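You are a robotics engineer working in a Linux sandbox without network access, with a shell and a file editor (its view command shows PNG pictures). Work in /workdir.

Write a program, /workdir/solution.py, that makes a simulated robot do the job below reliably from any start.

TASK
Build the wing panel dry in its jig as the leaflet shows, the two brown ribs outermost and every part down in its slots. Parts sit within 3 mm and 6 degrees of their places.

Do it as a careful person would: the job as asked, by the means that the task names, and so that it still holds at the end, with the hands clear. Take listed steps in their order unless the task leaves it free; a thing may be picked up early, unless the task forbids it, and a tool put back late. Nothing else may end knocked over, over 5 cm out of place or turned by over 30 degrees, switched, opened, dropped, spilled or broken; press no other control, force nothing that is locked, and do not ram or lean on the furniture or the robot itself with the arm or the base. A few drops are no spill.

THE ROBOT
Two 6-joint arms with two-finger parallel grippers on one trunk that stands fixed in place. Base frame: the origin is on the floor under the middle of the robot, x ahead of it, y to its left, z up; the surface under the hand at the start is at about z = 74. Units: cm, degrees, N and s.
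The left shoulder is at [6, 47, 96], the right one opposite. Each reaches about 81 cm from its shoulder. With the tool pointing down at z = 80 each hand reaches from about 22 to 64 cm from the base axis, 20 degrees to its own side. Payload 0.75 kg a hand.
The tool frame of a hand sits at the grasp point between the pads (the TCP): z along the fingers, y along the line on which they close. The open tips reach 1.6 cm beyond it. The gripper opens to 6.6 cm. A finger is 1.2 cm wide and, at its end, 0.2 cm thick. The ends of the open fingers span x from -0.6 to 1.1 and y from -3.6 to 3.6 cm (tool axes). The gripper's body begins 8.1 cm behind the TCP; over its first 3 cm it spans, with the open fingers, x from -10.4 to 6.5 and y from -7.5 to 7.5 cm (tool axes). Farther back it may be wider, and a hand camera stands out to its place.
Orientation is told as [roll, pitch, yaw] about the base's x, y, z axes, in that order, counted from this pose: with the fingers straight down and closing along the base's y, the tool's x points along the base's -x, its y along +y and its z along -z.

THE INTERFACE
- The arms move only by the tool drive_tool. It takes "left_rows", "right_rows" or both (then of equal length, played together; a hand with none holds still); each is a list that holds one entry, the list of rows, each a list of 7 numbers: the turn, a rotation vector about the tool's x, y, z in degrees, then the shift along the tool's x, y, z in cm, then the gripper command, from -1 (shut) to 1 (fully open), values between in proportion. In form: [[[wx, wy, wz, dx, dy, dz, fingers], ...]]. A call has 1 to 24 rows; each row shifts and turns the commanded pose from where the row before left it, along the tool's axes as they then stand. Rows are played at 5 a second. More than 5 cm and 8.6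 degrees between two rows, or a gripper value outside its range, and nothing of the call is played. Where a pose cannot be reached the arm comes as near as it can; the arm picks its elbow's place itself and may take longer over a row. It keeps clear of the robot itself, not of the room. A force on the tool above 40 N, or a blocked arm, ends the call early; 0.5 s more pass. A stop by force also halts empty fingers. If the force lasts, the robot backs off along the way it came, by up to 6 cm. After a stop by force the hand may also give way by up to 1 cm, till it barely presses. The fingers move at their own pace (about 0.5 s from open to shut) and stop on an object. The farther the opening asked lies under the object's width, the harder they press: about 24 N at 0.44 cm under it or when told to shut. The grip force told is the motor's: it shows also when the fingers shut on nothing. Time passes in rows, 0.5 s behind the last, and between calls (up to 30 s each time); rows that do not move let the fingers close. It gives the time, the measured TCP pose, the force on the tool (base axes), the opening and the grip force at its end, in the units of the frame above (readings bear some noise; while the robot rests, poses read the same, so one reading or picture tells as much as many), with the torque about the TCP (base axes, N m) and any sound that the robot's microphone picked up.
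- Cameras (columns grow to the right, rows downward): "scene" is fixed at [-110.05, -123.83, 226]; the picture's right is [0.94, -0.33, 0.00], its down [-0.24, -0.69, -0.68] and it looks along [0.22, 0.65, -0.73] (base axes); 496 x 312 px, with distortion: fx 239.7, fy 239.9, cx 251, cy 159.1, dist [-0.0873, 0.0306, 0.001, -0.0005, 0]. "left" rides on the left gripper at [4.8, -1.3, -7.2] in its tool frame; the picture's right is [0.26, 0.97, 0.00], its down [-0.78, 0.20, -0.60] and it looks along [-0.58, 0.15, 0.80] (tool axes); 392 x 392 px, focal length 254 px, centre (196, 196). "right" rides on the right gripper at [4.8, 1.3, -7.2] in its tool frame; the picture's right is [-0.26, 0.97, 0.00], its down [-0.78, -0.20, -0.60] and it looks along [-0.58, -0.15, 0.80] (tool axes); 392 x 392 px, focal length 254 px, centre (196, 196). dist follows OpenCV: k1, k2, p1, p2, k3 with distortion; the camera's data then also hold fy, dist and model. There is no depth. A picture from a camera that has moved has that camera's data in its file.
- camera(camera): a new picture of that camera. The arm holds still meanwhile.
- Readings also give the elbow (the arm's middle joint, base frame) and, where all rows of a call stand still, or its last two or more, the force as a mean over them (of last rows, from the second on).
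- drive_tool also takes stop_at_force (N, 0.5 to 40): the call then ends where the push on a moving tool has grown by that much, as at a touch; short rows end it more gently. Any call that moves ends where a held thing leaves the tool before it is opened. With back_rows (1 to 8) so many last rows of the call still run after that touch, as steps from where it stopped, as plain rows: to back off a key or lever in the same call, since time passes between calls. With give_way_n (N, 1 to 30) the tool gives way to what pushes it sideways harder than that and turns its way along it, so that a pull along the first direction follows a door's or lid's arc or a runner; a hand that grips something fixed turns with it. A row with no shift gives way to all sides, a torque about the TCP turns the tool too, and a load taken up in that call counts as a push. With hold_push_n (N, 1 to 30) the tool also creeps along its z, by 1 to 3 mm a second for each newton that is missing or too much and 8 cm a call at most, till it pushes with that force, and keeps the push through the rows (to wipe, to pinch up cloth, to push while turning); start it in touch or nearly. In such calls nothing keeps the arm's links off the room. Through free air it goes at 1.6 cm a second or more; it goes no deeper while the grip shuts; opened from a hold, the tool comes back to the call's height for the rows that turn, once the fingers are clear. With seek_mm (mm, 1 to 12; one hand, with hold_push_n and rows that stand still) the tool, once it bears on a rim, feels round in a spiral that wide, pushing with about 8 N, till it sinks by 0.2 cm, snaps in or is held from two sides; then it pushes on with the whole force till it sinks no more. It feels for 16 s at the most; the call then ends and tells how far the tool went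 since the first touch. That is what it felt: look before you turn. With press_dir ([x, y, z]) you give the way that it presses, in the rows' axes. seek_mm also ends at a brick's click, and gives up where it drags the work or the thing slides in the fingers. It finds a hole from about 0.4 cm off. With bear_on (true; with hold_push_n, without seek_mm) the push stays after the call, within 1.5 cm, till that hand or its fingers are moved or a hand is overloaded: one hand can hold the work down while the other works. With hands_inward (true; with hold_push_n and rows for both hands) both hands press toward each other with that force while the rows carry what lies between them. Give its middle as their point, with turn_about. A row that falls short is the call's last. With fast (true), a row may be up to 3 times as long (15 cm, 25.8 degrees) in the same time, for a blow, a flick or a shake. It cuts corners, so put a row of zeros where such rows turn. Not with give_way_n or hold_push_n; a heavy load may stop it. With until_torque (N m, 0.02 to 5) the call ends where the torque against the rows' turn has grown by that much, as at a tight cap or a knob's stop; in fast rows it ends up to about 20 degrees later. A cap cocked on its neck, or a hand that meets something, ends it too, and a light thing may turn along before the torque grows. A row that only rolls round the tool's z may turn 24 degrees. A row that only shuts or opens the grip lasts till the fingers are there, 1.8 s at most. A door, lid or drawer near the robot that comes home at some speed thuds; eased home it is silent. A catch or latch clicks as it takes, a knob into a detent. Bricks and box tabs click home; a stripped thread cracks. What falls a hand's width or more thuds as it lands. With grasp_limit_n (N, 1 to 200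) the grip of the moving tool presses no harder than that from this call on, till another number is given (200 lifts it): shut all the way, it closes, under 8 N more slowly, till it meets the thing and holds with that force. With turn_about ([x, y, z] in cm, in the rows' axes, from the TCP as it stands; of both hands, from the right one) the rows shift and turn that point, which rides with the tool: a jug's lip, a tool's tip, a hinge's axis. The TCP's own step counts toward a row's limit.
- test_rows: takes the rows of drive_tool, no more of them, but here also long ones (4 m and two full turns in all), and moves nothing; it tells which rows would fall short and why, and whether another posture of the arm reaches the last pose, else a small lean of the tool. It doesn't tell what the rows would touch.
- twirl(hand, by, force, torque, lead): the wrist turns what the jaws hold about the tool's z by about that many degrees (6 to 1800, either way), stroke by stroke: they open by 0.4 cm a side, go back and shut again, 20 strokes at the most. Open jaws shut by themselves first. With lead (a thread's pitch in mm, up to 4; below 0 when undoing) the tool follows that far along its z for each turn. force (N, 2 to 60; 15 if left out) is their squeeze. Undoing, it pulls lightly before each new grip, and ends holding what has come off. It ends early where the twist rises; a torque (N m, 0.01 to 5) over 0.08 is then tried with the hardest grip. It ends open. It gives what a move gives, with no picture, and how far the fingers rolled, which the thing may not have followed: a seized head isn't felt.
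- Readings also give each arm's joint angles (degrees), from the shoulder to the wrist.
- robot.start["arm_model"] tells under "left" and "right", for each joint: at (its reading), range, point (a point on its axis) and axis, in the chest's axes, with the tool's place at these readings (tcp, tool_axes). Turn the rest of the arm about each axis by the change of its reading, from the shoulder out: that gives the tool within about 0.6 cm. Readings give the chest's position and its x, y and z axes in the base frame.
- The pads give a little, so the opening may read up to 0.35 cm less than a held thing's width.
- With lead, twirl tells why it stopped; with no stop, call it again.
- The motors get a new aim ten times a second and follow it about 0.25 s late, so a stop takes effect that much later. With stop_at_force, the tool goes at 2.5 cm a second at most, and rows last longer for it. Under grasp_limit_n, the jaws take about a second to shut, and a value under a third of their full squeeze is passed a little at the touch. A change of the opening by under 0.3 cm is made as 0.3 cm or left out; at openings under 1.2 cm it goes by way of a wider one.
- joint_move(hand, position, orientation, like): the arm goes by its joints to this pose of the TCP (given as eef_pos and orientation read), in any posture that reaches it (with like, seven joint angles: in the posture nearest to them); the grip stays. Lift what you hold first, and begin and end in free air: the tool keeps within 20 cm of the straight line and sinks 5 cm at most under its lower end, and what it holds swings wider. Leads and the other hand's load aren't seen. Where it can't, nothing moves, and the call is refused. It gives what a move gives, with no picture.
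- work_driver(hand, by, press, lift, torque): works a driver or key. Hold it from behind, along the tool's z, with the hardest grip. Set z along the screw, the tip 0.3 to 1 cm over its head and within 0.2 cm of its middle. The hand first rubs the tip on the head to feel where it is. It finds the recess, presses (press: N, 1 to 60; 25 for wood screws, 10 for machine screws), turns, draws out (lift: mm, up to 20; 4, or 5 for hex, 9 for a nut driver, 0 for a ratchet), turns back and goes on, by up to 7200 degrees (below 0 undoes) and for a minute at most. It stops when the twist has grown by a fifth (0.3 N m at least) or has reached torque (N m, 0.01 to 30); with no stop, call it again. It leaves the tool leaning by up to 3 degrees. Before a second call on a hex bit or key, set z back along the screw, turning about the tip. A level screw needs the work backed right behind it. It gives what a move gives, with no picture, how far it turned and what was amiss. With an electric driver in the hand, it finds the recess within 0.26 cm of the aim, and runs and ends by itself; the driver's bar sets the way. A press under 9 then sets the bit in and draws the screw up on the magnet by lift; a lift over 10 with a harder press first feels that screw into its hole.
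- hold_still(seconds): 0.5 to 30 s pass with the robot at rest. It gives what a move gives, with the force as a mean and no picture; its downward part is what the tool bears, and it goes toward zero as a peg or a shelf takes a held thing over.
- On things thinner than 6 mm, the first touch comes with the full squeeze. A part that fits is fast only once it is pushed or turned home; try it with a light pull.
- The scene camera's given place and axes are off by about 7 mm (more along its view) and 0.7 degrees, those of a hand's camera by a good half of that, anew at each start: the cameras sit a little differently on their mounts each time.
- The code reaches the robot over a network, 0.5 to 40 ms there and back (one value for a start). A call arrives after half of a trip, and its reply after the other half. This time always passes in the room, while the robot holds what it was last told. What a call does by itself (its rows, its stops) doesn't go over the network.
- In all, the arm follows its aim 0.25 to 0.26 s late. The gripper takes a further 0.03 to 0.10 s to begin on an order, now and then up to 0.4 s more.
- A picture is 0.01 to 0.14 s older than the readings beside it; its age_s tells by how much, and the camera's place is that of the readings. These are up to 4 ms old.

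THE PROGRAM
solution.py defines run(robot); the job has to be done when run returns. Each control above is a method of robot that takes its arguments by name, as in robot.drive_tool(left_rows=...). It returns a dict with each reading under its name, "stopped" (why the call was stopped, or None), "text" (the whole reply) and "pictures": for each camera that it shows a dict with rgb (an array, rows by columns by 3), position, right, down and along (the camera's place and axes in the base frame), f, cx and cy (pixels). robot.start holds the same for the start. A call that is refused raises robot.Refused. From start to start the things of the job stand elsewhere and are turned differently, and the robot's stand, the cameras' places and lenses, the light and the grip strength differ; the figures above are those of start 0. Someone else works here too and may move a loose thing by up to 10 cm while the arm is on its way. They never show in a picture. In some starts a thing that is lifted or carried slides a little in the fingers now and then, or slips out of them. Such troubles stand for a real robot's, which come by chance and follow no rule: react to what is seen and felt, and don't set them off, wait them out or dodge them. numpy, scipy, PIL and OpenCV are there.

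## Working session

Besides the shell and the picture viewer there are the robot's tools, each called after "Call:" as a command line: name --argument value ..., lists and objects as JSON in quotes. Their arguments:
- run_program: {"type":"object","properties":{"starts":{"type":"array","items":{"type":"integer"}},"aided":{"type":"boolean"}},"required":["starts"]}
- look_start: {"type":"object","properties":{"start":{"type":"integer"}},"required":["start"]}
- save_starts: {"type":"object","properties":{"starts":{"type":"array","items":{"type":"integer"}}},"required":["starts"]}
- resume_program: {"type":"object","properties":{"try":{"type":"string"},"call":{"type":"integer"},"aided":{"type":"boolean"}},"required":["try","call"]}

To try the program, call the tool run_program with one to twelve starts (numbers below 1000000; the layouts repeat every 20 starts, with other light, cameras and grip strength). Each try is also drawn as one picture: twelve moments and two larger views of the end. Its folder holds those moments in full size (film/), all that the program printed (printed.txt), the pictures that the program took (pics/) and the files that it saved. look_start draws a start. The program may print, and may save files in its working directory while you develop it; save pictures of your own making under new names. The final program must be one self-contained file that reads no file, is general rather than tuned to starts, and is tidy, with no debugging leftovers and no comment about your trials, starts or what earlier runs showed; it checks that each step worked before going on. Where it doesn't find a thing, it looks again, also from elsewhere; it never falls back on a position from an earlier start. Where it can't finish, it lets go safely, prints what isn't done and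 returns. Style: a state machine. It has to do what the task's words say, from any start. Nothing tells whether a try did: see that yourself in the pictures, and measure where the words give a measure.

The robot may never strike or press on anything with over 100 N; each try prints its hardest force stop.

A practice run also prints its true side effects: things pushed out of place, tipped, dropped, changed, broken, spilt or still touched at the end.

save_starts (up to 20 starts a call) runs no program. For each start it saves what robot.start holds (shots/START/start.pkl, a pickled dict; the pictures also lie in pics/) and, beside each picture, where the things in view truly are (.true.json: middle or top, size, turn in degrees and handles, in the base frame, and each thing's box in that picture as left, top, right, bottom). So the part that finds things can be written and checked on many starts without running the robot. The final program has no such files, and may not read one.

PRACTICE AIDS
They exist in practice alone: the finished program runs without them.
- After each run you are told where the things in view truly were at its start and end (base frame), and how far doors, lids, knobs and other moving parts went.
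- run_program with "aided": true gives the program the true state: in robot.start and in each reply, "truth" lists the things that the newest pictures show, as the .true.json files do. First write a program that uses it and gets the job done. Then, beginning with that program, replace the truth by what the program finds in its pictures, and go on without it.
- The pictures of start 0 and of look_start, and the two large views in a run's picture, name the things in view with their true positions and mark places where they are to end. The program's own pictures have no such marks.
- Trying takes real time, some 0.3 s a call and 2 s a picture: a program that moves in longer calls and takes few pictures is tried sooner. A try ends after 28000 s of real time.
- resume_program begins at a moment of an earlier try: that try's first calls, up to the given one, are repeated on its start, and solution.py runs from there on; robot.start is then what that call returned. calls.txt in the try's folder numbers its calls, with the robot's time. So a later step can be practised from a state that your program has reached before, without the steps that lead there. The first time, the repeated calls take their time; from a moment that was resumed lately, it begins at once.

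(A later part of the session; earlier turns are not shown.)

```bash
cd /workdir && cat src/90_builder.py
```

```text
# ---------------------------------------------------------------- the state machine

TIP_POINT = FINGERTIP[None, :3, 3]


def grid(xs, ys, z, step):
    x, y = np.meshgrid(np.arange(xs[0], xs[1] + 0.1, step), np.arange(ys[0], ys[1] + 0.1, step))
    return np.c_[x.ravel(), y.ravel(), np.full(x.size, z)]


def seat_pose(thing, seat):
    """The pose in a seat that is nearest to the part's own."""
    turned = thing.kind in REVERSIBLE and thing.pose[:3, 1] @ seat[:3, 1] < 0
    return seat @ HALF_TURN if turned else seat


def seat_error(thing, seat):
    """How far a part's corners lie from where they belong. As no part can sink below its seat,
    that counts for nothing; a shift that nothing stops counts more."""
    corners = thing.shape.vertices
    if thing.kind == "carbon tube":
        corners = corners * [0, 1, 0] + thing.shape.centre
    errors = (apply(thing.pose, corners) - apply(seat_pose(thing, seat), corners)) @ seat[:3, :3]
    errors[:, 2] -= min(errors[:, 2].mean(), 0)
    return np.abs(errors * [1, 1.55 if thing.kind in FREE_ENDED else 1, 1]).max()


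def way_out(tool):
    """The direction, along the faces of the fingers, that is nearest to straight up."""
    direction = np.cross(tool[:3, 1], np.cross([0, 0, 1], tool[:3, 1]))
    return direction / norm(direction)


def is_gripped(grip):
    return max(grip.width - 0.35, 0.06) < grip.arm.width < grip.width + 0.3


class Builder:
    """Each state is a method that returns the next state.

    At first:       start > find_jig > calibrate > survey > choose
    For each part:  (examine >) approach > pick > carry > aim > insert > release > inspect > choose
    At last:        check > finish > report

    A part that one grip cannot seat goes by hold_out > take_over, or by a resting place.
    One that sits wrong leads to scrutinise and press, one that is missing to survey, and a
    stopped move to recover. Too many troubles in a row lead to give_up.
    """

    PATIENCE, TOLERANCE, NEARLY = 12, 0.3, 1.1

    def __init__(self, robot):
        self.calibration = Calibration()
        self.bench = Bench(self.calibration)
        self.arms = {hand: Arm(robot, hand, self.calibration) for hand in HANDS}
        self.step = self.plan = self.thing = self.target = self.seat = None
        self.grip = self.next_grip = self.pressure = self.interrupted = self.reason = None
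        self.held, self.areas, self.troubles, self.insertions = False, [], 0, 0

    def run(self):
        state = self.start
        while state:
            try:
                state = state()
            except (Interrupted, ValueError) as interruption:  # a move stopped, or a fit broke down
                if state != self.recover:
                    self.interrupted = state
                state = self.trouble(str(interruption), self.recover)

    # Moving

    def other(self, arm):
        return self.arms["left" if arm.hand == "right" else "right"]

    def holds(self, arm):
        return self.held and arm is self.grip.arm

    def load_points(self, arm, step=1.5):
        """Points on the part in the hand, in the tool's axes."""
        if not self.holds(arm):
            return np.zeros((0, 3))
        return apply(inverse(self.grip.frame), self.thing.shape.outline(step))

    def moving_points(self, arm):
        """Points on the hand and its part, which may slide and tilt between the fingers."""
        load = self.load_points(arm)
        sagged = load + np.outer(0.4 + 0.11 * norm(load - TIP_POINT), [0, 0, 1])
        return np.r_[hand_points(arm.opening), load, sagged]

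    def obstacle(self, arm):
        other = self.other(arm)
        return np.r_[arm_points(other, other.joints), apply(other.tool, self.load_points(other))]

    def relief(self):
        return self.bench.relief(self.thing if self.held else None)

    def resting_joints(self, arm):
        return arm.solve(shift(34, 56 * SIDE[arm.hand], 102) @ DOWN)

    def travel(self, arm, joints):
        path = route(arm, joints, self.relief(), self.moving_points(arm), self.obstacle(arm))
        if path is None:
            raise Interrupted("there is no free way")
        arm.follow(path)

    def park(self, arm):
        if np.abs(arm.joints - self.resting_joints(arm)).max() > 10:
            self.travel(arm, self.resting_joints(arm))

    def above(self, arm, tool):
        """The frame over a place of work from which the hand is free to travel, if within reach."""
        gap = self.relief().travel_gap(tool, self.moving_points(arm))
        tools = shift(z=np.linspace(np.clip(0.7 - gap, 2.5, 8), 2.5, 12)) @ tool
        return tools[np.minimum(joint_room(arm.solve(tools)), 0).argmax()]

    def go_above(self, arm, tool):
        self.park(self.other(arm))
        self.travel(arm, arm.solve(self.above(arm, tool)))

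    def close_on(self, grip, play, outward, room):
        """Comes at the part against the outward direction and shuts the fingers on it. They
        touch down where the room under them is small. Gives the grip as it came about."""
        arm, tool = grip.arm, self.thing.pose @ grip.frame
        tips = apply(FINGERTIP, [[0, -2, 0], [0, 2, 0]])
        corners = apply(self.thing.pose, self.thing.shape.vertices) - apply(tool, TIP_POINT)
        ready = shift(*outward * min((corners @ outward).max() + 0.5, 3.5)) @ tool
        arm.grip(grip.width + play)
        arm.line(ready)
        arm.settle(ready, tips, min(0.15, play / 5))
        if room < 0.35:
            arm.line(shift(z=-room - 0.25) @ tool, pace=0.6, touching=True)
        else:
            arm.line(tool, pace=0.6)
            arm.settle(tool, tips, 0.1, 3)
        arm.grip(0)
        if not is_gripped(grip):
            raise Interrupted(f"the fingers missed the {self.thing.kind}")
        along_pads = twist_between(tool, arm.tool) * [1, 0, 1, 0, 1, 0]
        return grip._replace(frame=grip.frame @ from_twist(along_pads))

    def lower(self, goal, allowance):
        """Lowers the part to a frame, and feels about for the way if it stays too high."""
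        arm, thing = self.grip.arm, self.thing
        about = (shift(*apply(goal @ inverse(self.grip.frame), thing.shape.centre))
                 @ turn("z", heading(self.calibration.jig())))
        sway = [1, thing.kind not in FREE_ENDED, 0, 0, 0, np.degrees(1 / max(thing.length / 2, 6))]
        ways = np.zeros((6, 6))
        ways[:, [0, 1, 5]] = (1, 1, 0), (-1, -1, 0), (1, -1, 0), (-1, 1, 0), (0, 0, 1), (0, 0, -1)
        arm.line(goal, pace=0.6, touching=True)
        if arm.miss(goal, TIP_POINT)[0, 2] < allowance:
            return True
        for aside in from_twist(np.concatenate([ways * sway * reach for reach in (0.15, 0.25, 0.35)])):
            arm.line(about @ aside @ inverse(about) @ goal, pace=0.3, touching=True)
            if arm.miss(goal, TIP_POINT)[0, 2] < allowance:
                arm.line(goal, pace=0.3, touching=True)
                return True
        return False

    # Seeing

    def picture(self, arm):
        picture, other = arm.picture(), self.other(arm)
        picture.intruders = hand_items(other.tool, other.width)
        return picture

    def look(self, arm, points, distances, worth):
        """Takes a picture from where it is worth most, and tells how well it shows each point."""
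        relief, obstacle = self.relief(), self.obstacle(arm)
        arm.opening = FULL_OPENING
        joints, shown = viewpoints(arm, points, distances, relief, obstacle)
        if len(joints):
            values = worth(joints, shown) * (1 - np.abs(joints - arm.joints).max(1) / 1500)
            for k in np.argsort(-values)[:8]:
                path = route(arm, joints[k], relief, hand_points(FULL_OPENING), obstacle)
                if path is not None:
                    arm.follow(path)
                    return self.picture(arm), shown[k]
        raise Interrupted("there is no place to look from")

    def look_at_part(self, arm, distances):
        """A picture of the whole of the part at work, with both its ends."""
        points = apply(self.thing.pose, self.thing.shape.outline(2.5))
        ends = norm(points - self.thing.middle) > 0.4 * self.thing.length
        return self.look(arm, points, distances,
                         lambda _, shown: shown.mean(1) + shown[:, ends].min(1))[0]

    def witness(self):
        """A picture of the part at work from the other hand, if that can get to see it."""
        try:
            return [self.bench.register(self.look_at_part(self.other(self.grip.arm), (16, 42)))]
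        except Interrupted:
            return []

    def locate(self, pictures, guesses, near, far, sliding=False, rises=(-np.inf, np.inf)):
        """Fits the part at work near the first guess; more freely only if that fits clearly better
        and its rise is within bounds. Near and far are each a covariance and the pixels to search."""
        shape, backdrops = self.thing.shape, self.bench.backdrops(pictures, self.thing)
        results = [best_fit(shape, guesses[:1], near[0], backdrops, radius) for radius in (0, near[1])]
        best = max(results, key=lambda result: result.score)
        free = best_fit(shape, guesses, far[0], backdrops, far[1])
        if free.score > 1.1 * best.score + 0.01:
            rise = apply(free.pose, shape.centre)[2] - apply(guesses[0], shape.centre)[2]
            best = free if rises[0] < rise < rises[1] else best
        return find_ends(shape, best, backdrops) if sliding and is_match(best) else best

    def sight(self, grip):
        """Measures the part from the hand that is about to grip it; tells whether it is there."""
        to_part = adjoint(grip.frame @ FINGERTIP)
        result = self.locate([self.picture(grip.arm)], [self.thing.pose],
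                             (carried(spread(0.25, 0.25, 0.15, 1, 1, 1), to_part), 18),
                             (carried(spread(0.6, 0.6, 0.2, 3, 2, 3), to_part), 36))
        there = is_match(result, max(SURE - 0.03 * self.troubles, LIKELY))
        if there:
            self.thing.pose = result.pose
        return there

    def measure_grip(self, witnessed):
        """Measures how the part lies in the fingers; tells whether that worked."""
        arm, frame, width = self.grip
        if not is_gripped(self.grip):
            raise Interrupted(f"the {self.thing.kind} has left the fingers")
        self.thing.pose = arm.tool @ inverse(frame)
        pictures = [self.picture(arm)] + (self.witness() if witnessed else [])
        to_part, roll = adjoint(frame @ FINGERTIP), 4 if width > 2.5 or self.target is None else 0.8
        result = self.locate(pictures, [self.thing.pose],
                             (carried(spread(0.2, 0.04, 0.2, roll, 2, 0.4), to_part), 25),
                             (carried(spread(0.9, 0.05, 0.6, 2 * roll, 9, 0.4), to_part), 50),
                             self.thing.kind in STRIPS and len(pictures) > 1)
        if is_match(result):
            self.thing.pose = result.pose
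            self.grip = self.grip._replace(frame=inverse(result.pose) @ arm.tool)
        return is_match(result)

    def see_put_down(self, pictures):
        """Finds the part at work near its destination; tells whether it is there."""
        thing, place = self.thing, self.destination()
        result = self.locate(pictures, [place, thing.pose],
                             (spread(0.15, 0.15, 0.15, 1, 1, 0.7), 10),
                             (spread(0.4, 0.5, 0.7, 5, 6, 2), 25),
                             thing.kind in FREE_ENDED, (-0.35, 0.4 if self.seat is None else np.inf))
        if is_match(result):
            self.thing.pose = result.pose
        return is_match(result)

    # Keeping track

    def free_seats(self, step):
        return [seat for seat in step.seats
                if all(thing.seat is not seat for thing in self.bench.things)]

    def destination(self):
        if self.seat is None:
            return self.target
        return seat_pose(self.thing, self.calibration.jig() @ self.seat)

    def is_in_place(self):
        return self.seat is None or seat_error(self.thing, self.destination()) < self.TOLERANCE

    def is_covered(self):
        """Whether the part at work lies under others that are seated."""
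        return any(thing.seat is not None and LAYER.get(thing.kind, 2) > LAYER.get(self.thing.kind, 2)
                   for thing in self.bench.things)

    def accept(self):
        """Books the part at work as being where it was to go."""
        if self.seat is not None:
            self.thing.seat, self.troubles = self.seat, 0
            self.bench.fallen.discard(self.thing.kind)
            return self.choose
        self.thing.rests += 1
        if self.insertions >= 4 or self.thing.rests > 3:
            return self.trouble(f"the {self.thing.kind} did not go into its slots", self.choose)
        return self.choose

    def trouble(self, reason, state):
        """Goes on with the state, unless too much has gone wrong since a part was last seated."""
        self.troubles, self.reason = self.troubles + 1, reason
        if self.troubles > self.PATIENCE + 6:
            return self.set_down if self.held and self.troubles < self.PATIENCE + 10 else self.report
        return self.give_up if self.troubles > self.PATIENCE and state != self.recover else state

    def lose(self, fallen):
        """Forgets where the part at work is, and has it searched for around there."""
        if self.thing in self.bench.things:
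            self.bench.things.remove(self.thing)
        if fallen:
            self.bench.fallen.add(self.thing.kind)
        self.areas = [np.clip(self.thing.middle[:2] + [[-reach], [reach]], *self.bench.area())
                      for reach in (13, 21)]
        return self.trouble(f"the {self.thing.kind} is not where it was", self.survey)

    # States

    def start(self):
        for arm in self.arms.values():
            arm.jump(self.resting_joints(arm))
        return self.find_jig

    def find_jig(self):
        """Looks for the jig from one place after another."""
        self.calibration.forget()
        points = grid((42, 64), (-38, 22), TABLE_Z, 5)
        unseen = np.ones(len(points))
        for _ in range(5):
            picture, shown = self.look(self.arms["right"], points, (35, 50), lambda _, s: s @ unseen)
            if self.bench.find_jig(picture):
                return self.calibrate
            unseen *= 1 - 0.7 * shown
        return self.trouble("the jig was not found", self.find_jig)

    def calibrate(self):
        """Has each hand see the jig from the places that tell the most about its errors."""
        spots = grid((-10, 10), (-18, 18), RAIL_Z, 4)
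        ends = np.abs(spots[:, 1]) > 11
        for hand, arm in self.arms.items():
            def worth(joints, shown):
                news = (np.linalg.slogdet(self.calibration.doubt(hand, joints))[1]
                        - np.linalg.slogdet(self.calibration.picture_noise(hand, joints))[1])
                return news * np.minimum(1, shown[:, ends].mean(1) / 0.35) ** 2

            for _ in range(12):
                if self.calibration.count(hand) < 7:
                    points = apply(self.calibration.jig(), spots)
                    self.bench.learn_from(self.look(arm, points, (18, 32), worth)[0])
            self.park(arm)
            if self.calibration.count(hand) < 6:
                return self.trouble("the jig was not seen often enough", self.find_jig)
        return self.survey

    def survey(self):
        """Looks around the place where a part went missing, else over the whole table."""
        everywhere = not self.areas
        area = self.bench.area() if everywhere else self.areas.pop(0)
        points = grid(*area.T, TABLE_Z + 1, 4)
        if self.plan is None:
            points = points[~self.bench.on_jig(points)]
        need, pictures = np.full(len(points), 1.6 if everywhere else 2.4), []
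        for hand, arm in self.arms.items():
            mine = points[:, 1] * SIDE[hand] > -1
            for _ in range(5 if everywhere else 3):
                if need[mine].sum() < 0.15 * len(points):
                    break
                self.park(self.other(arm))
                picture, shown = self.look(arm, points[mine], (22, 36),
                                           lambda _, shown: np.minimum(shown, need[mine]).sum(1))
                need[mine] = np.maximum(need[mine] - shown, 0)
                pictures.append(picture)
        self.bench.review(pictures, area)
        return self.choose

    def choose(self):
        """Takes up the leaflet's next step with the part that is easiest to bring."""
        self.step = next((step for step in STEPS if self.free_seats(step)), None)
        if self.step is None:
            return self.check
        kind, free_seats = self.step.kind, self.free_seats(self.step)
        loose = [thing for thing in self.bench.things if thing.kind == kind and thing.seat is None]
        if len(loose) < len(free_seats) and self.troubles < 4 or not loose:
            if self.troubles > 1:
                self.bench.fallen.add(kind)
            return self.trouble(f"a {kind} was not found", self.survey)
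        in_the_way = [thing for thing in loose if self.bench.on_jig(thing.middle)]
        plans = (Plan(thing, free_seats, list(self.arms.values()), self.bench, 0.7 * self.troubles)
                 for thing in in_the_way or loose)
        self.plan = min(plans, key=lambda plan: plan.cost)
        self.thing, self.grip, self.areas = self.plan.thing, self.plan.grip, []
        if not np.isfinite(self.plan.cost):
            return self.lose(False)
        return self.approach if self.thing.examined else self.examine

    def examine(self):
        """Sees a long or fallen part whole, to be sure of its ends and of how it lies."""
        arm, thing = self.grip.arm, self.thing
        self.park(self.other(arm))
        views = 3 if thing.kind in self.bench.fallen else 2
        pictures = [self.look_at_part(arm, (18, 30)) for _ in range(views)]
        reach = min(0.4 * thing.length, 11)
        result = self.bench.match(thing.kind, self.bench.backdrops(pictures, thing),
                                  thing.middle[:2] + [[-reach], [reach]], [thing.pose])
        if not is_match(result, SURE):
            return self.lose(False)
        thing.pose, thing.examined = result.pose, True
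        return self.choose

    def approach(self):
        """Brings the hand over the part and makes sure that it is still there."""
        self.grip.arm.opening = FULL_OPENING
        self.go_above(self.grip.arm, self.thing.pose @ self.grip.frame)
        return self.pick if self.sight(self.grip) else self.lose(False)

    def pick(self):
        """Grips the part and lifts it out."""
        arm, tool = self.grip.arm, self.thing.pose @ self.grip.frame
        relief = self.bench.relief(self.thing)
        room = relief.gap(relief.exact, tool, both_fingers(FINGER_POINTS, self.grip.width + PUT_PLAY))
        self.grip = self.close_on(self.grip, self.plan.play, way_out(tool), room)
        self.held, self.insertions, self.thing.presses = True, 0, 0
        arm.line(self.above(arm, arm.tool), touching=True)
        return self.carry

    def carry(self):
        """Brings the part over its seat, or over a resting place."""
        seating = self.insertions < 4 and self.troubles <= self.PATIENCE
        self.target, self.seat = self.plan.destination(self.grip, seating)
        if self.target is None:
            return self.hold_out
        self.go_above(self.grip.arm, self.target @ self.grip.frame)
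        return self.aim

    def hold_out(self):
        """Brings the part to where the other hand can take it."""
        arm = self.grip.arm
        self.insertions += 1
        pose, self.next_grip = self.plan.meeting(self.grip)
        self.park(self.other(arm))
        self.travel(arm, arm.solve(pose @ self.grip.frame))
        if not self.measure_grip(True):
            return self.carry
        moved = np.abs(twist_between(pose, self.thing.pose)) > [0.7] * 3 + [8] * 3
        return self.carry if moved.any() else self.take_over

    def take_over(self):
        """Grips the part with the other hand; only then the first lets go."""
        giving, (arm, frame, _) = self.grip, self.next_grip
        arm.opening = FULL_OPENING
        self.travel(arm, arm.solve(self.thing.pose @ frame @ shift(z=-STANDOFF)))
        if not self.sight(self.next_grip):
            return self.carry
        outward = -(self.thing.pose @ frame)[:3, 2]
        self.grip = self.close_on(self.next_grip, HANDOVER_PLAY, outward, np.inf)
        self.insertions = 0
        giving.arm.grip(giving.width + PICK_PLAY)
        giving.arm.line(giving.arm.tool @ shift(z=-STANDOFF))
        return self.carry

    def aim(self):
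        """Measures the part in the fingers, and makes sure that its destination still holds."""
        if self.seat is None:
            self.measure_grip(False)
            return self.insert
        if self.measure_grip(True):
            target, seat = self.plan.destination(self.grip, True)
            if seat is self.seat and target[:3, 1] @ self.target[:3, 1] > 0:
                self.target = target
                return self.insert
        self.insertions += 1
        return self.carry

    def insert(self):
        """Lowers the part stage by stage; lifts it again where it does not go down."""
        arm, tool = self.grip.arm, self.target @ self.grip.frame
        points, tailward = self.load_points(arm, 3.0), self.calibration.jig()[:3, 0]
        way_in = self.step.way_in if self.seat is not None else [(0, 1.3)]
        entry, *goals = [shift(*aside * tailward + [0, 0, height]) @ tool
                         for aside, height in [*way_in, (0, -0.3)]]
        arm.line(shift(z=0.5) @ entry)
        arm.settle(shift(z=0.5) @ entry, points, 0.15, 2)
        arm.line(entry, pace=0.6)
        arm.settle(entry, points, 0.1)
        for goal in goals:
            if not self.lower(goal, 0.65 if goal is goals[-1] else 0.35) and self.insertions < 6:
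                self.insertions += 1
                arm.line(self.above(arm, tool), touching=True)
                return self.carry
        if self.seat is not None and self.thing.kind in FREE_ENDED:
            arm.settle(shift(z=arm.miss(tool, TIP_POINT)[0, 2]) @ tool, TIP_POINT, 0.07, 4)
        return self.release

    def release(self):
        """Opens the fingers a little and draws them out along the part."""
        arm = self.grip.arm
        self.thing.pose, self.held = arm.tool @ inverse(self.grip.frame), False
        arm.grip(max(self.grip.width + 0.6, 1.3))
        clear = shift(*2 * way_out(arm.tool)) @ arm.tool
        arm.line(clear, self.above(arm, clear))
        return self.inspect if self.troubles <= self.PATIENCE else self.give_up

    def inspect(self):
        """Looks at the part from where the hands are."""
        self.grip.arm.grip(FULL_OPENING)
        arms = [self.grip.arm] if self.seat is None else self.arms.values()
        seen = self.see_put_down([self.bench.register(self.picture(arm)) for arm in arms])
        return self.accept() if seen and self.is_in_place() else self.scrutinise

    def scrutinise(self):
        """Takes a close look at a part that does not seem to be where it was put."""
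        thing = self.thing
        arm = max(self.arms.values(), key=lambda arm: SIDE[arm.hand] * thing.middle[1])
        self.park(self.other(arm))
        pictures = [self.bench.register(self.look_at_part(arm, (14, 26))) for _ in range(3)]
        if not self.see_put_down(pictures):
            return self.accept() if self.is_covered() else self.lose(True)
        if self.is_in_place():
            return self.accept()
        if thing.presses < 3 and seat_error(thing, self.destination()) < self.NEARLY:
            thing.presses += 1
            self.pressure = pressing(thing, self.destination(), list(self.arms.values()),
                                     self.bench.relief(thing))
            if self.pressure:
                return self.press
        return self.trouble(f"the {thing.kind} is not down in its slots",
                            self.give_up if self.is_covered() else self.choose)

    def press(self):
        """Sets the shut fingertips on a part, draws it to its seat and presses it down."""
        arm, tool, way = self.pressure
        self.grip, arm.opening = Grip(arm, None, 0.0), 0.0
        self.go_above(arm, tool)
        arm.line(shift(z=0.8) @ tool)
        arm.settle(shift(z=0.8) @ tool, TIP_POINT, 0.1)
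        lead = np.array([0, 0, -0.3])
        arm.line(shift(*lead) @ tool, pace=0.6, touching=True)
        goal = shift(*way[:2]) @ tool
        for sinking in (0, 0, min(way[2], 0) - 0.1):
            pull = np.clip(-arm.miss(goal, TIP_POINT)[0, :2], -1.5, 1.5)
            pull = np.clip(lead[:2] + pull, way[:2] - 0.3, way[:2] + 0.3) - lead[:2]
            leads = lead + np.linspace(0.2, 1, 5)[:, None] * np.r_[pull, sinking]
            arm.glide(arm.solve(shift(*leads.T) @ tool), touching=True)
            lead = leads[-1]
        arm.line(self.above(arm, arm.tool), touching=True)
        return self.scrutinise

    def check(self):
        """Looks the whole panel over for a part that has shifted since it was seated."""
        pictures, points = [], apply(self.calibration.jig(), grid((-10, 10), (-16, 16), 4, 4))
        for arm in self.arms.values():
            self.park(self.other(arm))
            need = np.ones(len(points))
            for _ in range(2):
                picture, shown = self.look(arm, points, (18, 30), lambda _, shown: shown @ need)
                need *= 1 - 0.8 * shown
                pictures.append(self.bench.register(picture))
        seated = [thing for thing in self.bench.things if thing.seat is not None and thing.doubts < 2]
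        for thing in seated:
            self.thing, self.seat = thing, thing.seat
            if not (self.see_put_down(pictures) and self.is_in_place()):
                thing.seat, thing.doubts = None, thing.doubts + 1
                return self.scrutinise
        return self.finish

    def recover(self):
        """Brings the hands apart and up into free air, and goes on by what they hold."""
        dropped = self.held and not is_gripped(self.grip)
        if dropped:
            self.thing.pose, self.held = self.grip.arm.tool @ inverse(self.grip.frame), False
        if (("force" in self.reason or "blocked" in self.reason) and self.interrupted
                not in (self.pick, self.take_over, self.insert, self.release, self.press)):
            self.bench.clutter = min(self.bench.clutter + 2, 12)
        for arm in sorted(self.arms.values(), key=self.holds):
            if not self.holds(arm):
                if arm.opening < FULL_OPENING:
                    arm.grip(min(max(arm.width + 0.8, 1.3), FULL_OPENING))
                if distance_to(self.obstacle(arm), arm.tool, self.moving_points(arm)) < 3:
                    arm.line(arm.tool @ shift(z=-STANDOFF), touching=True)
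            if self.relief().travel_gap(arm.tool, self.moving_points(arm)) < 1.5:
                arm.line(self.above(arm, arm.tool), touching=True)
            if not arm.in_step:
                arm.jump(arm.slack())
        if self.held:
            return self.carry
        if self.troubles > self.PATIENCE:
            return self.give_up
        if self.interrupted in (self.pick, self.carry, self.hold_out, self.take_over, self.aim,
                                self.insert):
            return self.lose(True)
        if self.interrupted in (self.release, self.press):
            return self.scrutinise
        return self.choose if self.interrupted in (self.examine, self.approach) else self.interrupted

    def give_up(self):
        """Has a part that is still held put down before the hands withdraw."""
        return self.carry if self.held else self.finish

    def set_down(self):
        """The last resort: lowers the part where it is, till it rests on something."""
        arm, relief = self.grip.arm, self.relief()
        height = relief.gap(relief.exact, arm.tool, np.r_[hand_points(0), self.load_points(arm, 0.5)])
        arm.line(shift(z=-height) @ arm.tool, touching=True)
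        return self.release

    def finish(self):
        """Takes both hands clear of the work."""
        for arm in self.arms.values():
            arm.opening = FULL_OPENING
            self.park(arm)
        return self.report

    def report(self):
        left = [f"{step.kind} ({len(self.free_seats(step))})"
                for step in STEPS if self.free_seats(step)]
        if left:
            print(f"Not done, since {self.reason}. Not in place: {', '.join(left)}.")
        else:
            print("The wing panel is built.")


def run(robot):
    Builder(robot).run()
```

```bash
cd /workdir && cat src/50_room.py src/70_plan.py
```

```text
# ---------------------------------------------------------------- free room

class Relief:
    """The height of everything on the table, for keeping clear of it."""

    CELL, CORNER, CELLS = 0.2, np.array([0.0, -100.0]), (500, 950)
    ROBOT_FRONT, ROBOT_TOP = 19.0, 96.0
    LEAFLET_FOOT, LEAFLET_SIDE, LEAFLET_SLOPE, LEAFLET_HEIGHT = 11.0, 30.0, 1.9, 26.4

    def __init__(self, items, jig, clutter):
        self.exact = np.full(self.CELLS, TABLE_Z, np.float32)
        tops = []
        for shape, pose in items:
            vertices = apply(pose, shape.vertices)
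            upward = np.flatnonzero(shape.normals @ pose[2, :3] > 0.1)
            tops += [vertices[shape.faces[k]] for k in upward]
        for corners in sorted(tops, key=lambda corners: corners[:, 2].max()):
            cells = (corners[:, 1::-1] - self.CORNER[::-1]) / self.CELL
            cv2.fillPoly(self.exact, [np.round(cells * 16).astype(np.int32)],
                         float(corners[:, 2].max()), 8, 4)
        self.over_table = np.maximum(self.grown(1.6), TABLE_Z + clutter)
        x, y = self.centres()
        local = inverse(jig @ shift(self.LEAFLET_FOOT))
        behind, across = (local[k, 0] * x + local[k, 1] * y + local[k, 3] for k in (0, 1))
        board = (np.minimum(behind * self.LEAFLET_SLOPE, self.LEAFLET_HEIGHT)
                 * (np.abs(across) < self.LEAFLET_SIDE))
        self.exact = np.maximum(self.exact, TABLE_Z + board).astype(np.float32)
        self.exact[(x < self.ROBOT_FRONT) & (np.abs(y) < 58)] = self.ROBOT_TOP
        self.near, self.wide = self.grown(0.2), self.grown(0.8)
        self.roomy = np.maximum(self.grown(1.6), self.over_table)

    @classmethod
    def centres(cls):
        return (cls.CORNER[0] + cls.CELL * np.arange(cls.CELLS[0])[:, None],
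                cls.CORNER[1] + cls.CELL * np.arange(cls.CELLS[1]))

    def grown(self, radius):
        size = 2 * round(radius / self.CELL) + 1
        return cv2.dilate(self.exact, cv2.getStructuringElement(cv2.MORPH_ELLIPSE, (size, size)))

    def under(self, heights, points):
        cells = np.round((points[..., :2] - self.CORNER) / self.CELL).astype(int)
        return heights[np.clip(cells[..., 0], 0, self.CELLS[0] - 1),
                       np.clip(cells[..., 1], 0, self.CELLS[1] - 1)]

    def gap(self, heights, frames, points):
        points = apply(frames, points)
        return (points[..., 2] - self.under(heights, points)).min(-1)

    def grasp_gaps(self, tools, openings):
        """The room under a hand at work: as it is, and were its fingers a little off."""
        fingers = both_fingers(FINGER_POINTS, openings)
        body = self.gap(self.wide, tools, BODY_POINTS) - 0.5
        return np.minimum(body, [self.gap(heights, tools, fingers)
                                 for heights in (self.exact, self.near)])

    def travel_gap(self, tools, points):
        return self.gap(self.roomy, tools, points)

    def is_free(self, tools, points):
        """Whether a way keeps clear of everything. It may start and end close to something, but
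        being close to the leaflet or the trunk does not let it come closer to the table."""
        share = np.linspace(0, 1, len(tools))
        for heights in (self.over_table, self.roomy):
            gaps = self.gap(heights, tools, points)
            first, last = (gap - 0.1 + (8 - 3 * min(gap, 0)) * share for gap in gaps[[0, -1]])
            if (gaps < np.minimum(np.minimum(first, last[::-1]), 1.5)).any():
                return False
        return True


def hand_points(opening):
    return np.r_[both_fingers(FINGER_POINTS[::4], opening), BODY_POINTS]


def arm_points(arm, joints):
    """Points on the hand and along the forearm."""
    tool = arm.calibration.tool(arm.hand, joints)
    elbow = apply(shoulder(arm.hand) @ turn("z", -SIDE[arm.hand] * joints[0])
                  @ turn("y", joints[1] + ELBOW_OFFSET), [0, 0, UPPER_ARM])
    return np.r_[apply(tool, hand_points(arm.opening)),
                 np.linspace(apply(tool, [0, 0, -WRIST_TO_TCP]), elbow, 10)]


def distance_to(obstacle, tools, points, far=20):
    """The least distance from points that ride with each tool frame to the obstacle's points;
    infinite if that is far."""
    return cKDTree(obstacle).query(apply(tools, points), distance_upper_bound=far)[0].min(-1)


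def detours(arm, start, goal, share):
    """Tool frames along ever wider ways between two sets of joint angles. The wrist rises and
    draws in on the way; with a dwell it does so before it sets out."""
    usual = [(0, 0, 0), (3, 0, 0), (3, 4, 0), (7, 2, 0), (7, 9, 0), (5, 0, 0.1),
             (13, 5, 0), (13, 14, 0)]
    for lift, pull, dwell in [*usual, *RANDOM.uniform((2, -7, 0), (24, 22, 0.3), (60, 3))]:
        progress = np.clip((share - dwell) / (1 - 2 * dwell), 0, 1)
        direct = arm.calibration.tool(arm.hand, start + progress[:, None] * (goal - start))
        wrists = apply(direct, [0, 0, -WRIST_TO_TCP])
        inward = (shoulder(arm.hand)[:3, 3] - wrists) * [1, 1, 0]
        wrists += np.sin(np.pi * share)[:, None] ** 0.6 * (pull * inward / norm(inward)[:, None]
                                                           + [0, 0, lift])
        swing = heading(direct[-1]) - heading(direct[0])
        rest = twist_between(direct[0], turn("z", -swing) @ direct[-1]) * [0, 0, 0, 1, 1, 1]
        level = [turn("z", progress * angle) @ direct[0] @ from_twist(progress[:, None] * rest)
                 for angle in (swing - 360 * np.sign(swing), swing)]
        for tools in (*level, direct):
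            tools[:, :3, 3] = wrists
            yield tools @ shift(z=WRIST_TO_TCP)


def route(arm, goal, relief, points, obstacle):
    """A dense joint path that keeps the points, which ride with the tool, clear of everything."""
    start, share = arm.joints, np.linspace(0, 1, 61)
    ends = arm.calibration.tool(arm.hand, np.array([start, goal]))
    room = min(0, joint_room(start), joint_room(goal)) - 2
    apart = min(5, distance_to(obstacle, ends, points).min() - 0.5)
    for tools in detours(arm, start, goal, share):
        path = arm.solve(tools)
        if (joint_room(path).min() > room and np.abs(np.diff(path, axis=0)).max() < 15
                and relief.is_free(tools, points)
                and distance_to(obstacle, tools, points).min() > apart):
            return path
    return None


def viewpoints(arm, points, distances, relief, obstacle, count=4000):
    """Random joint angles that aim the hand's camera at the points, and how well each shows
    each point: not at all, or the better the nearer and steeper."""
    uniform = RANDOM.uniform
    mount = arm.calibration.mount(arm.hand)
    tools = (turn("z", uniform(-180, 180, count)) @ turn("y", 55 * uniform(0, 1, count) ** 0.6)
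             @ turn("z", uniform(-180, 180, count)) @ DOWN)
    ray = np.c_[uniform(-0.2, 0.2, count), uniform(-0.5, 0.1, count), np.ones(count)]
    aim = apply(mount, ray * (uniform(*distances, count) / norm(ray))[:, None])
    share = uniform(0, 1, (count, 1)) ** 0.5
    targets = share * RANDOM.choice(points, count) + (1 - share) * points.mean(0)
    tools[:, :3, 3] = targets - np.einsum("nij,nj->ni", tools[:, :3, :3], aim)
    joints = arm.solve(tools)
    usable = (joint_room(joints) > 4) & (np.abs(joints[:, 3]) < 80)
    usable[usable] = relief.travel_gap(tools[usable], hand_points(FULL_OPENING)) > 1.5
    usable[usable] = distance_to(obstacle, tools[usable], hand_points(FULL_OPENING)) > 7
    cameras = tools[usable] @ mount
    seen = apply(inverse(cameras), points)
    pixels = np.round(project(seen)).astype(int)
    x, y = np.moveaxis(np.clip(pixels, 0, SIZE - 1), -1, 0)
    shown = (np.abs(pixels - MIDDLE) < MIDDLE - 10).all(-1) & ~finger_mask(mount, FULL_OPENING, 8)[y, x]
    rays = (cameras[:, None, :3, 3] - points) / norm(seen)[..., None]
    sight = points[:, None] + rays[:, :, None] * np.arange(2.5, 20, 3)[:, None]
    shown &= cKDTree(obstacle).query(sight, distance_upper_bound=2)[0].min(-1) > 1.9
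    steepness = (cameras[:, 2, 3:] - points[:, 2]) / norm(seen)
    return joints[usable], (shown * np.minimum(1, steepness / 0.75) ** 2
                            * np.minimum(1, np.mean(distances) / norm(seen)) ** 2)


# ---------------------------------------------------------------- planning

def seats(x, ys, z=0.0):
    return [shift(x, y, RAIL_Z + z) for y in ys]


# The leaflet's steps: which part goes where in the jig, and its way in, as
# points (toward the tail, above the seat) at which the hand is brought to rest.
Step = namedtuple("Step", "kind seats way_in")
STEPS = [Step("main spar", seats(MAIN_X, [0]), [(0, 1.8), (0, 0.9)]),
         Step("rear spar", seats(REAR_X, [0]), [(0, 1.8), (0, 0.9)]),
         Step("end rib", seats(-0.97, STATIONS[[0, -1]]), [(0, 3.15), (0, 1.7), (0, 0.7)]),
         Step("foam rib", seats(-0.97, STATIONS[1:-1]), [(0, 3.15), (0, 1.7), (0, 0.7)]),
         Step("servo mount", seats(-0.25, [-7.5, 7.5]),
              [(0.15, 3.3), (0.12, 2.45), (-0.15, 2.2), (-0.12, 1.3)]),
         Step("carbon tube", seats(-6.09, [0], 1.66), [(0, 1.35)]),
         Step("stringer", seats(1.47, [0], 1.57), [(0, 1.1)]),
         Step("leading edge", seats(-8.6, [0]), [(-0.15, 2.6), (-0.08, 1.45), (0, 0.7)]),
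         Step("trailing edge", seats(7.63, [0]), [(0.12, 1.55), (0.03, 0.95)])]
LAYER = {"main spar": 0, "rear spar": 0, "end rib": 1, "foam rib": 1, "servo mount": 1}
BAYS = STATIONS[:-1] + 2.5
FINGERTIP = shift(0.36, 0, TIP)
PUT_PLAY, TIGHT_PLAY, PICK_PLAY, HANDOVER_PLAY = 0.2, 0.4, 1.1, 1.9
GRAZING, RESTING = 0.1, 0.35
HOVER, STANDOFF = 4.0, 8.0

# A grasp's frame is that of the tool in the part's axes.
Grasps = namedtuple("Grasps", "frames widths costs")
Grip = namedtuple("Grip", "arm frame width")


def pinches(across, width, spots, cost=0.0):
    """Grasps that close along the y of the frame across, with the fingertips at (x, z) spots."""
    along, height, lean, flip = np.array([(*spot, lean, flip) for spot in spots
                                          for lean in (0, -12, 12, -24, 24, -33, 33, -42, 42)
                                          for flip in (0, 180)]).T
    frames = (across @ shift(along, 0, height + 0.4 * np.abs(np.sin(np.radians(lean))))
              @ turn("y", lean) @ turn("z", flip) @ DOWN @ inverse(FINGERTIP))
    return Grasps(frames, np.full(len(lean), width), cost + (lean / 40) ** 2 + (along / 9) ** 2)


def strip_pinches(width, height, base=np.eye(4), cost=0.0):
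    return pinches(base @ turn("z", 90), width,
                   [(y + aside, height) for y in BAYS for aside in (0, -1.2, 1.2)], cost)


def rolled_pinches(kind, *rolls):
    """Grasps across a strip that lies rolled about its length."""
    for roll in rolls:
        corners = apply(turn("y", roll), SHAPES[kind].vertices)
        low, high = corners.min(0), corners.max(0)
        yield strip_pinches(high[0] - low[0], 0.05,
                            turn("y", -roll) @ shift((low[0] + high[0]) / 2, 0, low[2]), 1.0)


def grasps_of(kind, families):
    """Joins families of grasps; those cost more that bring the part right before the lens."""
    frames, widths, costs = map(np.concatenate, zip(*families))
    lenses = apply(frames, (CAMERA_MOUNT["left"] + CAMERA_MOUNT["right"])[:3, 3] / 2)
    distances = cKDTree(SHAPES[kind].outline(0.5)).query(lenses)[0]
    return Grasps(frames, widths, costs + np.maximum(5 - distances, 0))


RIB_PINCHES = [pinches(np.eye(4), 0.6, [(1.35, 1.0), (-1.9, 1.0)]),
               pinches(np.eye(4), 0.6, [(1.35, 1.6), (-1.9, 1.7)], 0.5),
               *(pinches(shift(z=1.47) @ turn("x", side), 2.94, [(-3.95, -0.25), (-1.3, -0.25)], 1.0)
                 for side in (90, -90))]
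GRASPS = {kind: grasps_of(kind, families) for kind, families in {
    "main spar": [strip_pinches(0.5, 1.3), *rolled_pinches("main spar", 90, -90, 180)],
    "rear spar": [strip_pinches(0.5, 0.55), strip_pinches(0.5, 1.1, cost=6.0),
                  *rolled_pinches("rear spar", 90, -90, 180)],
    "end rib": RIB_PINCHES,
    "foam rib": RIB_PINCHES,
    "servo mount": [pinches(np.eye(4), 1.2, [(-1.0, 1.1)]),
                    pinches(np.eye(4), 1.2, [(-1.0, 1.6), (-0.5, 1.6)], 0.5),
                    pinches(shift(-1.0) @ turn("z", 90), 2.34, [(0, 1.3)], 0.5),
                    *(pinches(shift(z=0.125) @ turn("x", side), 0.25, [(2.3, 0.8)], 1.0)
                      for side in (90, -90)),
                    pinches(turn("x", 180), 4.2, [(-1.0, -0.8), (1.0, -0.8)], 1.0)],
    "carbon tube": [strip_pinches(1.0, 0.15)],
    "stringer": [strip_pinches(0.6, 0.05), *rolled_pinches("stringer", 90, -90)],
    "leading edge": [strip_pinches(1.8, 0.45), *rolled_pinches("leading edge", 90, -142)],
    "trailing edge": [strip_pinches(3.8, 0.0), *rolled_pinches("trailing edge", 165),
                      *(strip_pinches(3.8, -0.1, shift(1.9) @ turn("y", -roll) @ shift(-1.85), roll / 8)
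                        for roll in (8, 15))],
}.items()}
# Points on each part at which the fingertips may press it down. Where the
# fourth number is not zero they stand beside it and push that way along x first.
RIB_CRESTS = [(-3.8, 0, 2.97, 0), (-1.2, 0, 2.94, 0), (1.0, 0, 2.66, 0), (3.9, 0, 2.03, 0)]
STRIP_CRESTS = {"main spar": [(0, 2.9, 0)], "rear spar": [(0, 1.8, 0)], "carbon tube": [(0, 1.0, 0)],
                "stringer": [(0, 0.8, 0)], "leading edge": [(0.5, 2.09, 0)],
                "trailing edge": [(-1.2, 1.1, 0), (1.2, 0.45, 0), (2.1, -0.2, -1), (-1.9, 0.9, 1)]}
PRESS_POINTS = {"end rib": RIB_CRESTS, "foam rib": RIB_CRESTS, "servo mount": [(-1.0, 0, 2.9, 0)],
                **{kind: [(x, y, z, way) for y in (*BAYS, -10, 10) for x, z, way in crests]
                   for kind, crests in STRIP_CRESTS.items()}}


def effort(arm, tools, openings, relief, overlap=GRAZING):
    """How hard it is to work with the hand at these frames; infinite where it cannot, or where
    it would stay higher than that by more than the overlap."""
    cost = np.full(tools.shape[:-2], np.inf)
    joints = arm.solve(tools)
    usable = joint_room(joints) > 0
    joints, tools = joints[usable], tools[usable]
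    openings = np.broadcast_to(openings, cost.shape)[usable]
    above = arm.solve(shift(z=HOVER) @ tools)
    room = np.minimum(joint_room(joints), joint_room(above))
    gap, margin = np.concatenate([relief.grasp_gaps(tools[k:k + 2000], openings[k:k + 2000])
                                  for k in range(0, len(tools) + 1, 2000)], 1)
    cost[usable] = np.where((room > 0) & (gap > -overlap) & (np.abs(above - joints).max(1) < 35),
                            2 * np.exp(-np.abs(room) / 6) + (joints[:, 3] / 90) ** 2
                            + np.clip(0.3 - margin, 0, 1) * 2, np.inf)
    return cost


def pressing(thing, place, arms, relief):
    """How best to set the shut fingertips on a part that lies a little off its place, if that
    can help: the arm, its tool frame, and the way that the fingertips then have to go."""
    points, sideways = np.split(np.array(PRESS_POINTS[thing.kind]), [3], 1)
    spots, homes, pushes = apply(thing.pose, points), apply(place, points), sideways * place[:3, 0]
    need = (spots - homes)[:, 2] + 4 * (((homes - spots) * pushes).sum(1) - 0.15 * norm(pushes))
    spots -= 0.8 * pushes
    k, yaw, tilt = (values.ravel() for values in np.meshgrid(
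        np.arange(len(spots)), np.arange(0, 360, 15), np.arange(-40, 41, 8)))
    tools = shift(*spots[k].T) @ turn("z", yaw) @ turn("x", tilt) @ DOWN @ inverse(FINGERTIP)
    lengthwise = tools[:, :3, 0] @ thing.pose[:3, np.argmax(thing.shape.high - thing.shape.low)]
    costs = (np.array([effort(arm, tools, 0.0, relief) for arm in arms]) + (tilt / 30) ** 2
             + np.where(sideways[k, 0], 1 - lengthwise ** 2, lengthwise ** 2)
             + (norm(spots - thing.middle)[k] / 9) ** 2 - 8 * need[k])
    hand, best = np.unravel_index(costs.argmin(), costs.shape)
    if not np.isfinite(costs[hand, best]) or need[k[best]] < 0.12:
        return None
    return arms[hand], tools[best], (homes - spots)[k[best]]


def resting_places(thing, relief, bare):
    """Poses between the two arms in which a part would stand on a flat, free surface."""
    x, y, yaw = np.meshgrid(np.arange(26, 50, 1.0), np.arange(-30, 31, 2.0), np.arange(0, 360, 15))
    poses = shift(x.ravel(), y.ravel()) @ turn("z", yaw.ravel())
    low, high = thing.shape.low[:2] - 0.5, thing.shape.high[:2] + 0.5
    x, y = np.meshgrid(*(np.linspace(a, b, int(b - a) + 2) for a, b in zip(low, high)))
    footprint = apply(poses, np.c_[x.ravel(), y.ravel(), np.zeros(x.size)])
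    heights = relief.under(relief.wide, footprint).max(1)
    under = relief.under(relief.exact, footprint)
    firm = np.where(heights > TABLE_Z + 0.01, (under > heights[:, None] - 0.01).all(1),
                    (relief.under(bare, footprint) > 0).all(1))
    poses[:, 2, 3] = heights
    poses = poses[firm & (heights < TABLE_Z + PLATE_Z + 0.01)]
    return poses[RANDOM.permutation(len(poses))[:500]]


def seatings(kind):
    """The poses, in the axes of its seat, in which a part may be let go, and what each costs.
    A trailing edge may have its thin side raised, which lets the hand reach farther."""
    if kind != "trailing edge":
        return [(np.eye(4), 0.0)] + [(HALF_TURN, 0.0)] * (kind in REVERSIBLE)
    corner = SHAPES[kind].low[0]
    return [(shift(corner + roll / 47, 0, height) @ turn("y", -roll) @ shift(-corner),
             roll / 3 + 4 * height) for roll in (0, 7, 14, 21, 28) for height in (0, 0.45)]


def hand_gaps(grip, grasps):
    """For each grasp, how much room is to spare between the hand that comes to take a part
    and the hand that holds it and then draws back."""
    backing = grip.frame @ shift(z=np.arange(0, -4.1, -0.4))
    fingers = apply(backing, both_fingers(FINGER_POINTS, grip.width + 0.5)).reshape(-1, 3)
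    body = apply(backing[::5], BODY_POINTS).reshape(-1, 3)
    tools = grasps.frames @ shift(z=[[0], [-1.5], [-3]])
    coming = both_fingers(FINGER_POINTS[::2], grasps.widths + HANDOVER_PLAY)
    return np.min([distance_to(fingers, tools, coming, 2) - 0.7,
                   distance_to(body, tools, coming, 3) - 2,
                   distance_to(np.r_[fingers[::5], body], tools, BODY_POINTS, 3) - 2], (0, 1))


def meeting_pose(thing, grips, relief, count=20000):
    """A pose of a part in the air between the arms at which both can have these grips on it."""
    poses = shift(*RANDOM.uniform((28, -14, 82), (48, 14, 98), (count, 3)).T)
    poses[:, :3, :3] = Rotation.from_quat(RANDOM.standard_normal((count, 4))).as_matrix()
    poses = poses @ shift(*-thing.shape.centre)
    cost, apart = 0.15 * (apply(poses, thing.shape.centre)[:, 2] - TABLE_Z), 0
    for arm, frame, _ in grips:
        joints = arm.solve(poses @ frame @ shift(z=[[0], [-STANDOFF]]))
        room = joint_room(joints).min(0)
        strain = 3 * np.exp(-np.abs(room) / 12) + (joints[0, :, 3] / 70) ** 2
        cost += np.where(room > 6, strain, np.inf)
        apart += SIDE[arm.hand] * apply(poses @ frame, [0, 0, -WRIST_TO_TCP])[:, 1]
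    cost[apart < 16] = np.inf
    points = np.concatenate([thing.shape.outline(1.5),
                             *(apply(grip.frame, hand_points(FULL_OPENING)) for grip in grips)])
    for k in np.argsort(cost)[:300]:
        if np.isfinite(cost[k]) and relief.travel_gap(poses[k], points) > 2:
            return poses[k]
    return None


class Plan:
    """The cheapest way of a part to one of the free seats, if need be by way of a resting place
    or of the other hand."""

    REGRASP, HANDOVER, EASY, DEAD_END = 5.0, 14.0, 7.0, 1000.0

    def __init__(self, thing, free_seats, arms, bench, variety):
        self.thing, self.arms, self.bench, self.relief = thing, arms, bench, bench.relief(thing)
        self.grasps = GRASPS[thing.kind]
        self.costs = self.grasps.costs + RANDOM.uniform(0, variety, len(self.grasps.costs))
        self.seats, self.targets, self.ahead = [], np.zeros((0, 4, 4)), np.zeros(0)
        for seat in free_seats:
            for pose, cost in seatings(thing.kind):
                self.offer([bench.calibration.jig() @ seat @ pose], [cost], seat)
        self.holding = (self.efforts(self.targets, PUT_PLAY) + self.ahead[:, None]).min(1)
        sunk = max(0, TABLE_Z - apply(thing.pose, thing.shape.vertices)[:, 2].min())
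        for overlap, self.play in product((GRAZING, RESTING), (PICK_PLAY, TIGHT_PLAY)):
            picking = self.efforts(shift(z=[sunk]) @ thing.pose, self.play, overlap)[:, 0]
            if np.isfinite(picking).any():
                break
        self.offer(shift(z=[sunk + 0.6]) @ thing.pose, [2 * self.DEAD_END], None)
        if (picking + self.holding).min() > self.EASY:
            self.offer_resting_places()
        total = picking + self.holding
        at_best = picking + self.HANDOVER + self.holding[::-1].min(1, keepdims=True)
        for hand, k in zip(*np.unravel_index(np.argsort(at_best, None)[:30], at_best.shape)):
            if at_best[hand, k] + 1 < total.min():
                handed_over = picking[hand, k] + self.takings(self.grip_of(hand, k)).min()
                total[hand, k] = min(total[hand, k], handed_over)
        self.cost = total.min()
        self.grip = self.grip_of(*np.unravel_index(total.argmin(), total.shape))

    def grip_of(self, hand, k):
        return Grip(self.arms[hand], self.grasps.frames[k], self.grasps.widths[k])

    def efforts(self, poses, play, overlap=GRAZING):
        """The cost of each arm, pose and grasp, for poses that are about equally upright."""
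        cost = np.full((len(self.arms), len(poses), len(self.costs)), np.inf)
        downward = (self.grasps.frames[:, :3, 2] @ poses[:, 2, :3].T < -0.45).any(1)
        cost[..., downward] = [effort(arm, poses[:, None] @ self.grasps.frames[downward],
                                      self.grasps.widths[downward] + play, self.relief, overlap)
                               for arm in self.arms]
        return cost + self.costs / 2

    def offer(self, targets, ahead, seat):
        self.targets, self.ahead = np.r_[self.targets, targets], np.r_[self.ahead, ahead]
        self.seats += [seat] * len(targets)

    def offer_resting_places(self):
        places = np.concatenate([resting_places(self.thing, self.relief, self.bench.bare),
                                 self.bench.free_slots(self.thing)])
        resting = self.efforts(places, PICK_PLAY)
        for _ in range(2):
            ahead = (resting + self.holding[:, None]).min((0, 2), initial=np.inf) + self.REGRASP
            self.holding = np.minimum(self.holding, (resting + ahead[:, None]).min(1, initial=np.inf))
        self.offer(places, np.minimum(ahead, self.DEAD_END), None)

    def takings(self, grip):
        """What it costs to go on with each grasp of the other hand, from this grip."""
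        costs = self.HANDOVER + self.holding[1 - self.arms.index(grip.arm)]
        useful = np.isfinite(costs)
        gaps = hand_gaps(grip, Grasps(*(column[useful] for column in self.grasps)))
        costs[useful] += np.where(gaps > 0, 4 * np.maximum(1 - gaps, 0), np.inf)
        return costs

    def destination(self, grip, seating):
        """Where best to put the part, held like this: its pose, and its seat if it is one.
        There is no pose if it had better go into the other hand."""
        for afresh in (False, True):
            if afresh:
                self.offer_resting_places()
            total = self.ahead + effort(grip.arm, self.targets @ grip.frame, grip.width + PUT_PLAY,
                                        self.relief, RESTING)
            total[[seat is not None and not seating for seat in self.seats]] = np.inf
            k = total.argmin()
            if total[k] < self.DEAD_END:
                break
        if seating and total[k] > self.HANDOVER and total[k] > self.takings(grip).min():
            return None, None
        if not np.isfinite(total[k]):
            raise Interrupted("there is no place to put the part")
        return self.targets[k], self.seats[k]

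    def meeting(self, grip):
        """A pose in the air at which the other hand can take the part over, and its grip.
        Asked again, it prefers another grasp."""
        hand, costs = 1 - self.arms.index(grip.arm), self.takings(grip) + self.costs / 2
        for k in np.argsort(costs)[:min(12, np.isfinite(costs).sum())]:
            pose = meeting_pose(self.thing, (grip, self.grip_of(hand, k)), self.relief)
            if pose is not None:
                self.costs[k] += 6
                return pose, self.grip_of(hand, k)
        raise Interrupted("the hands cannot meet on the part")
```

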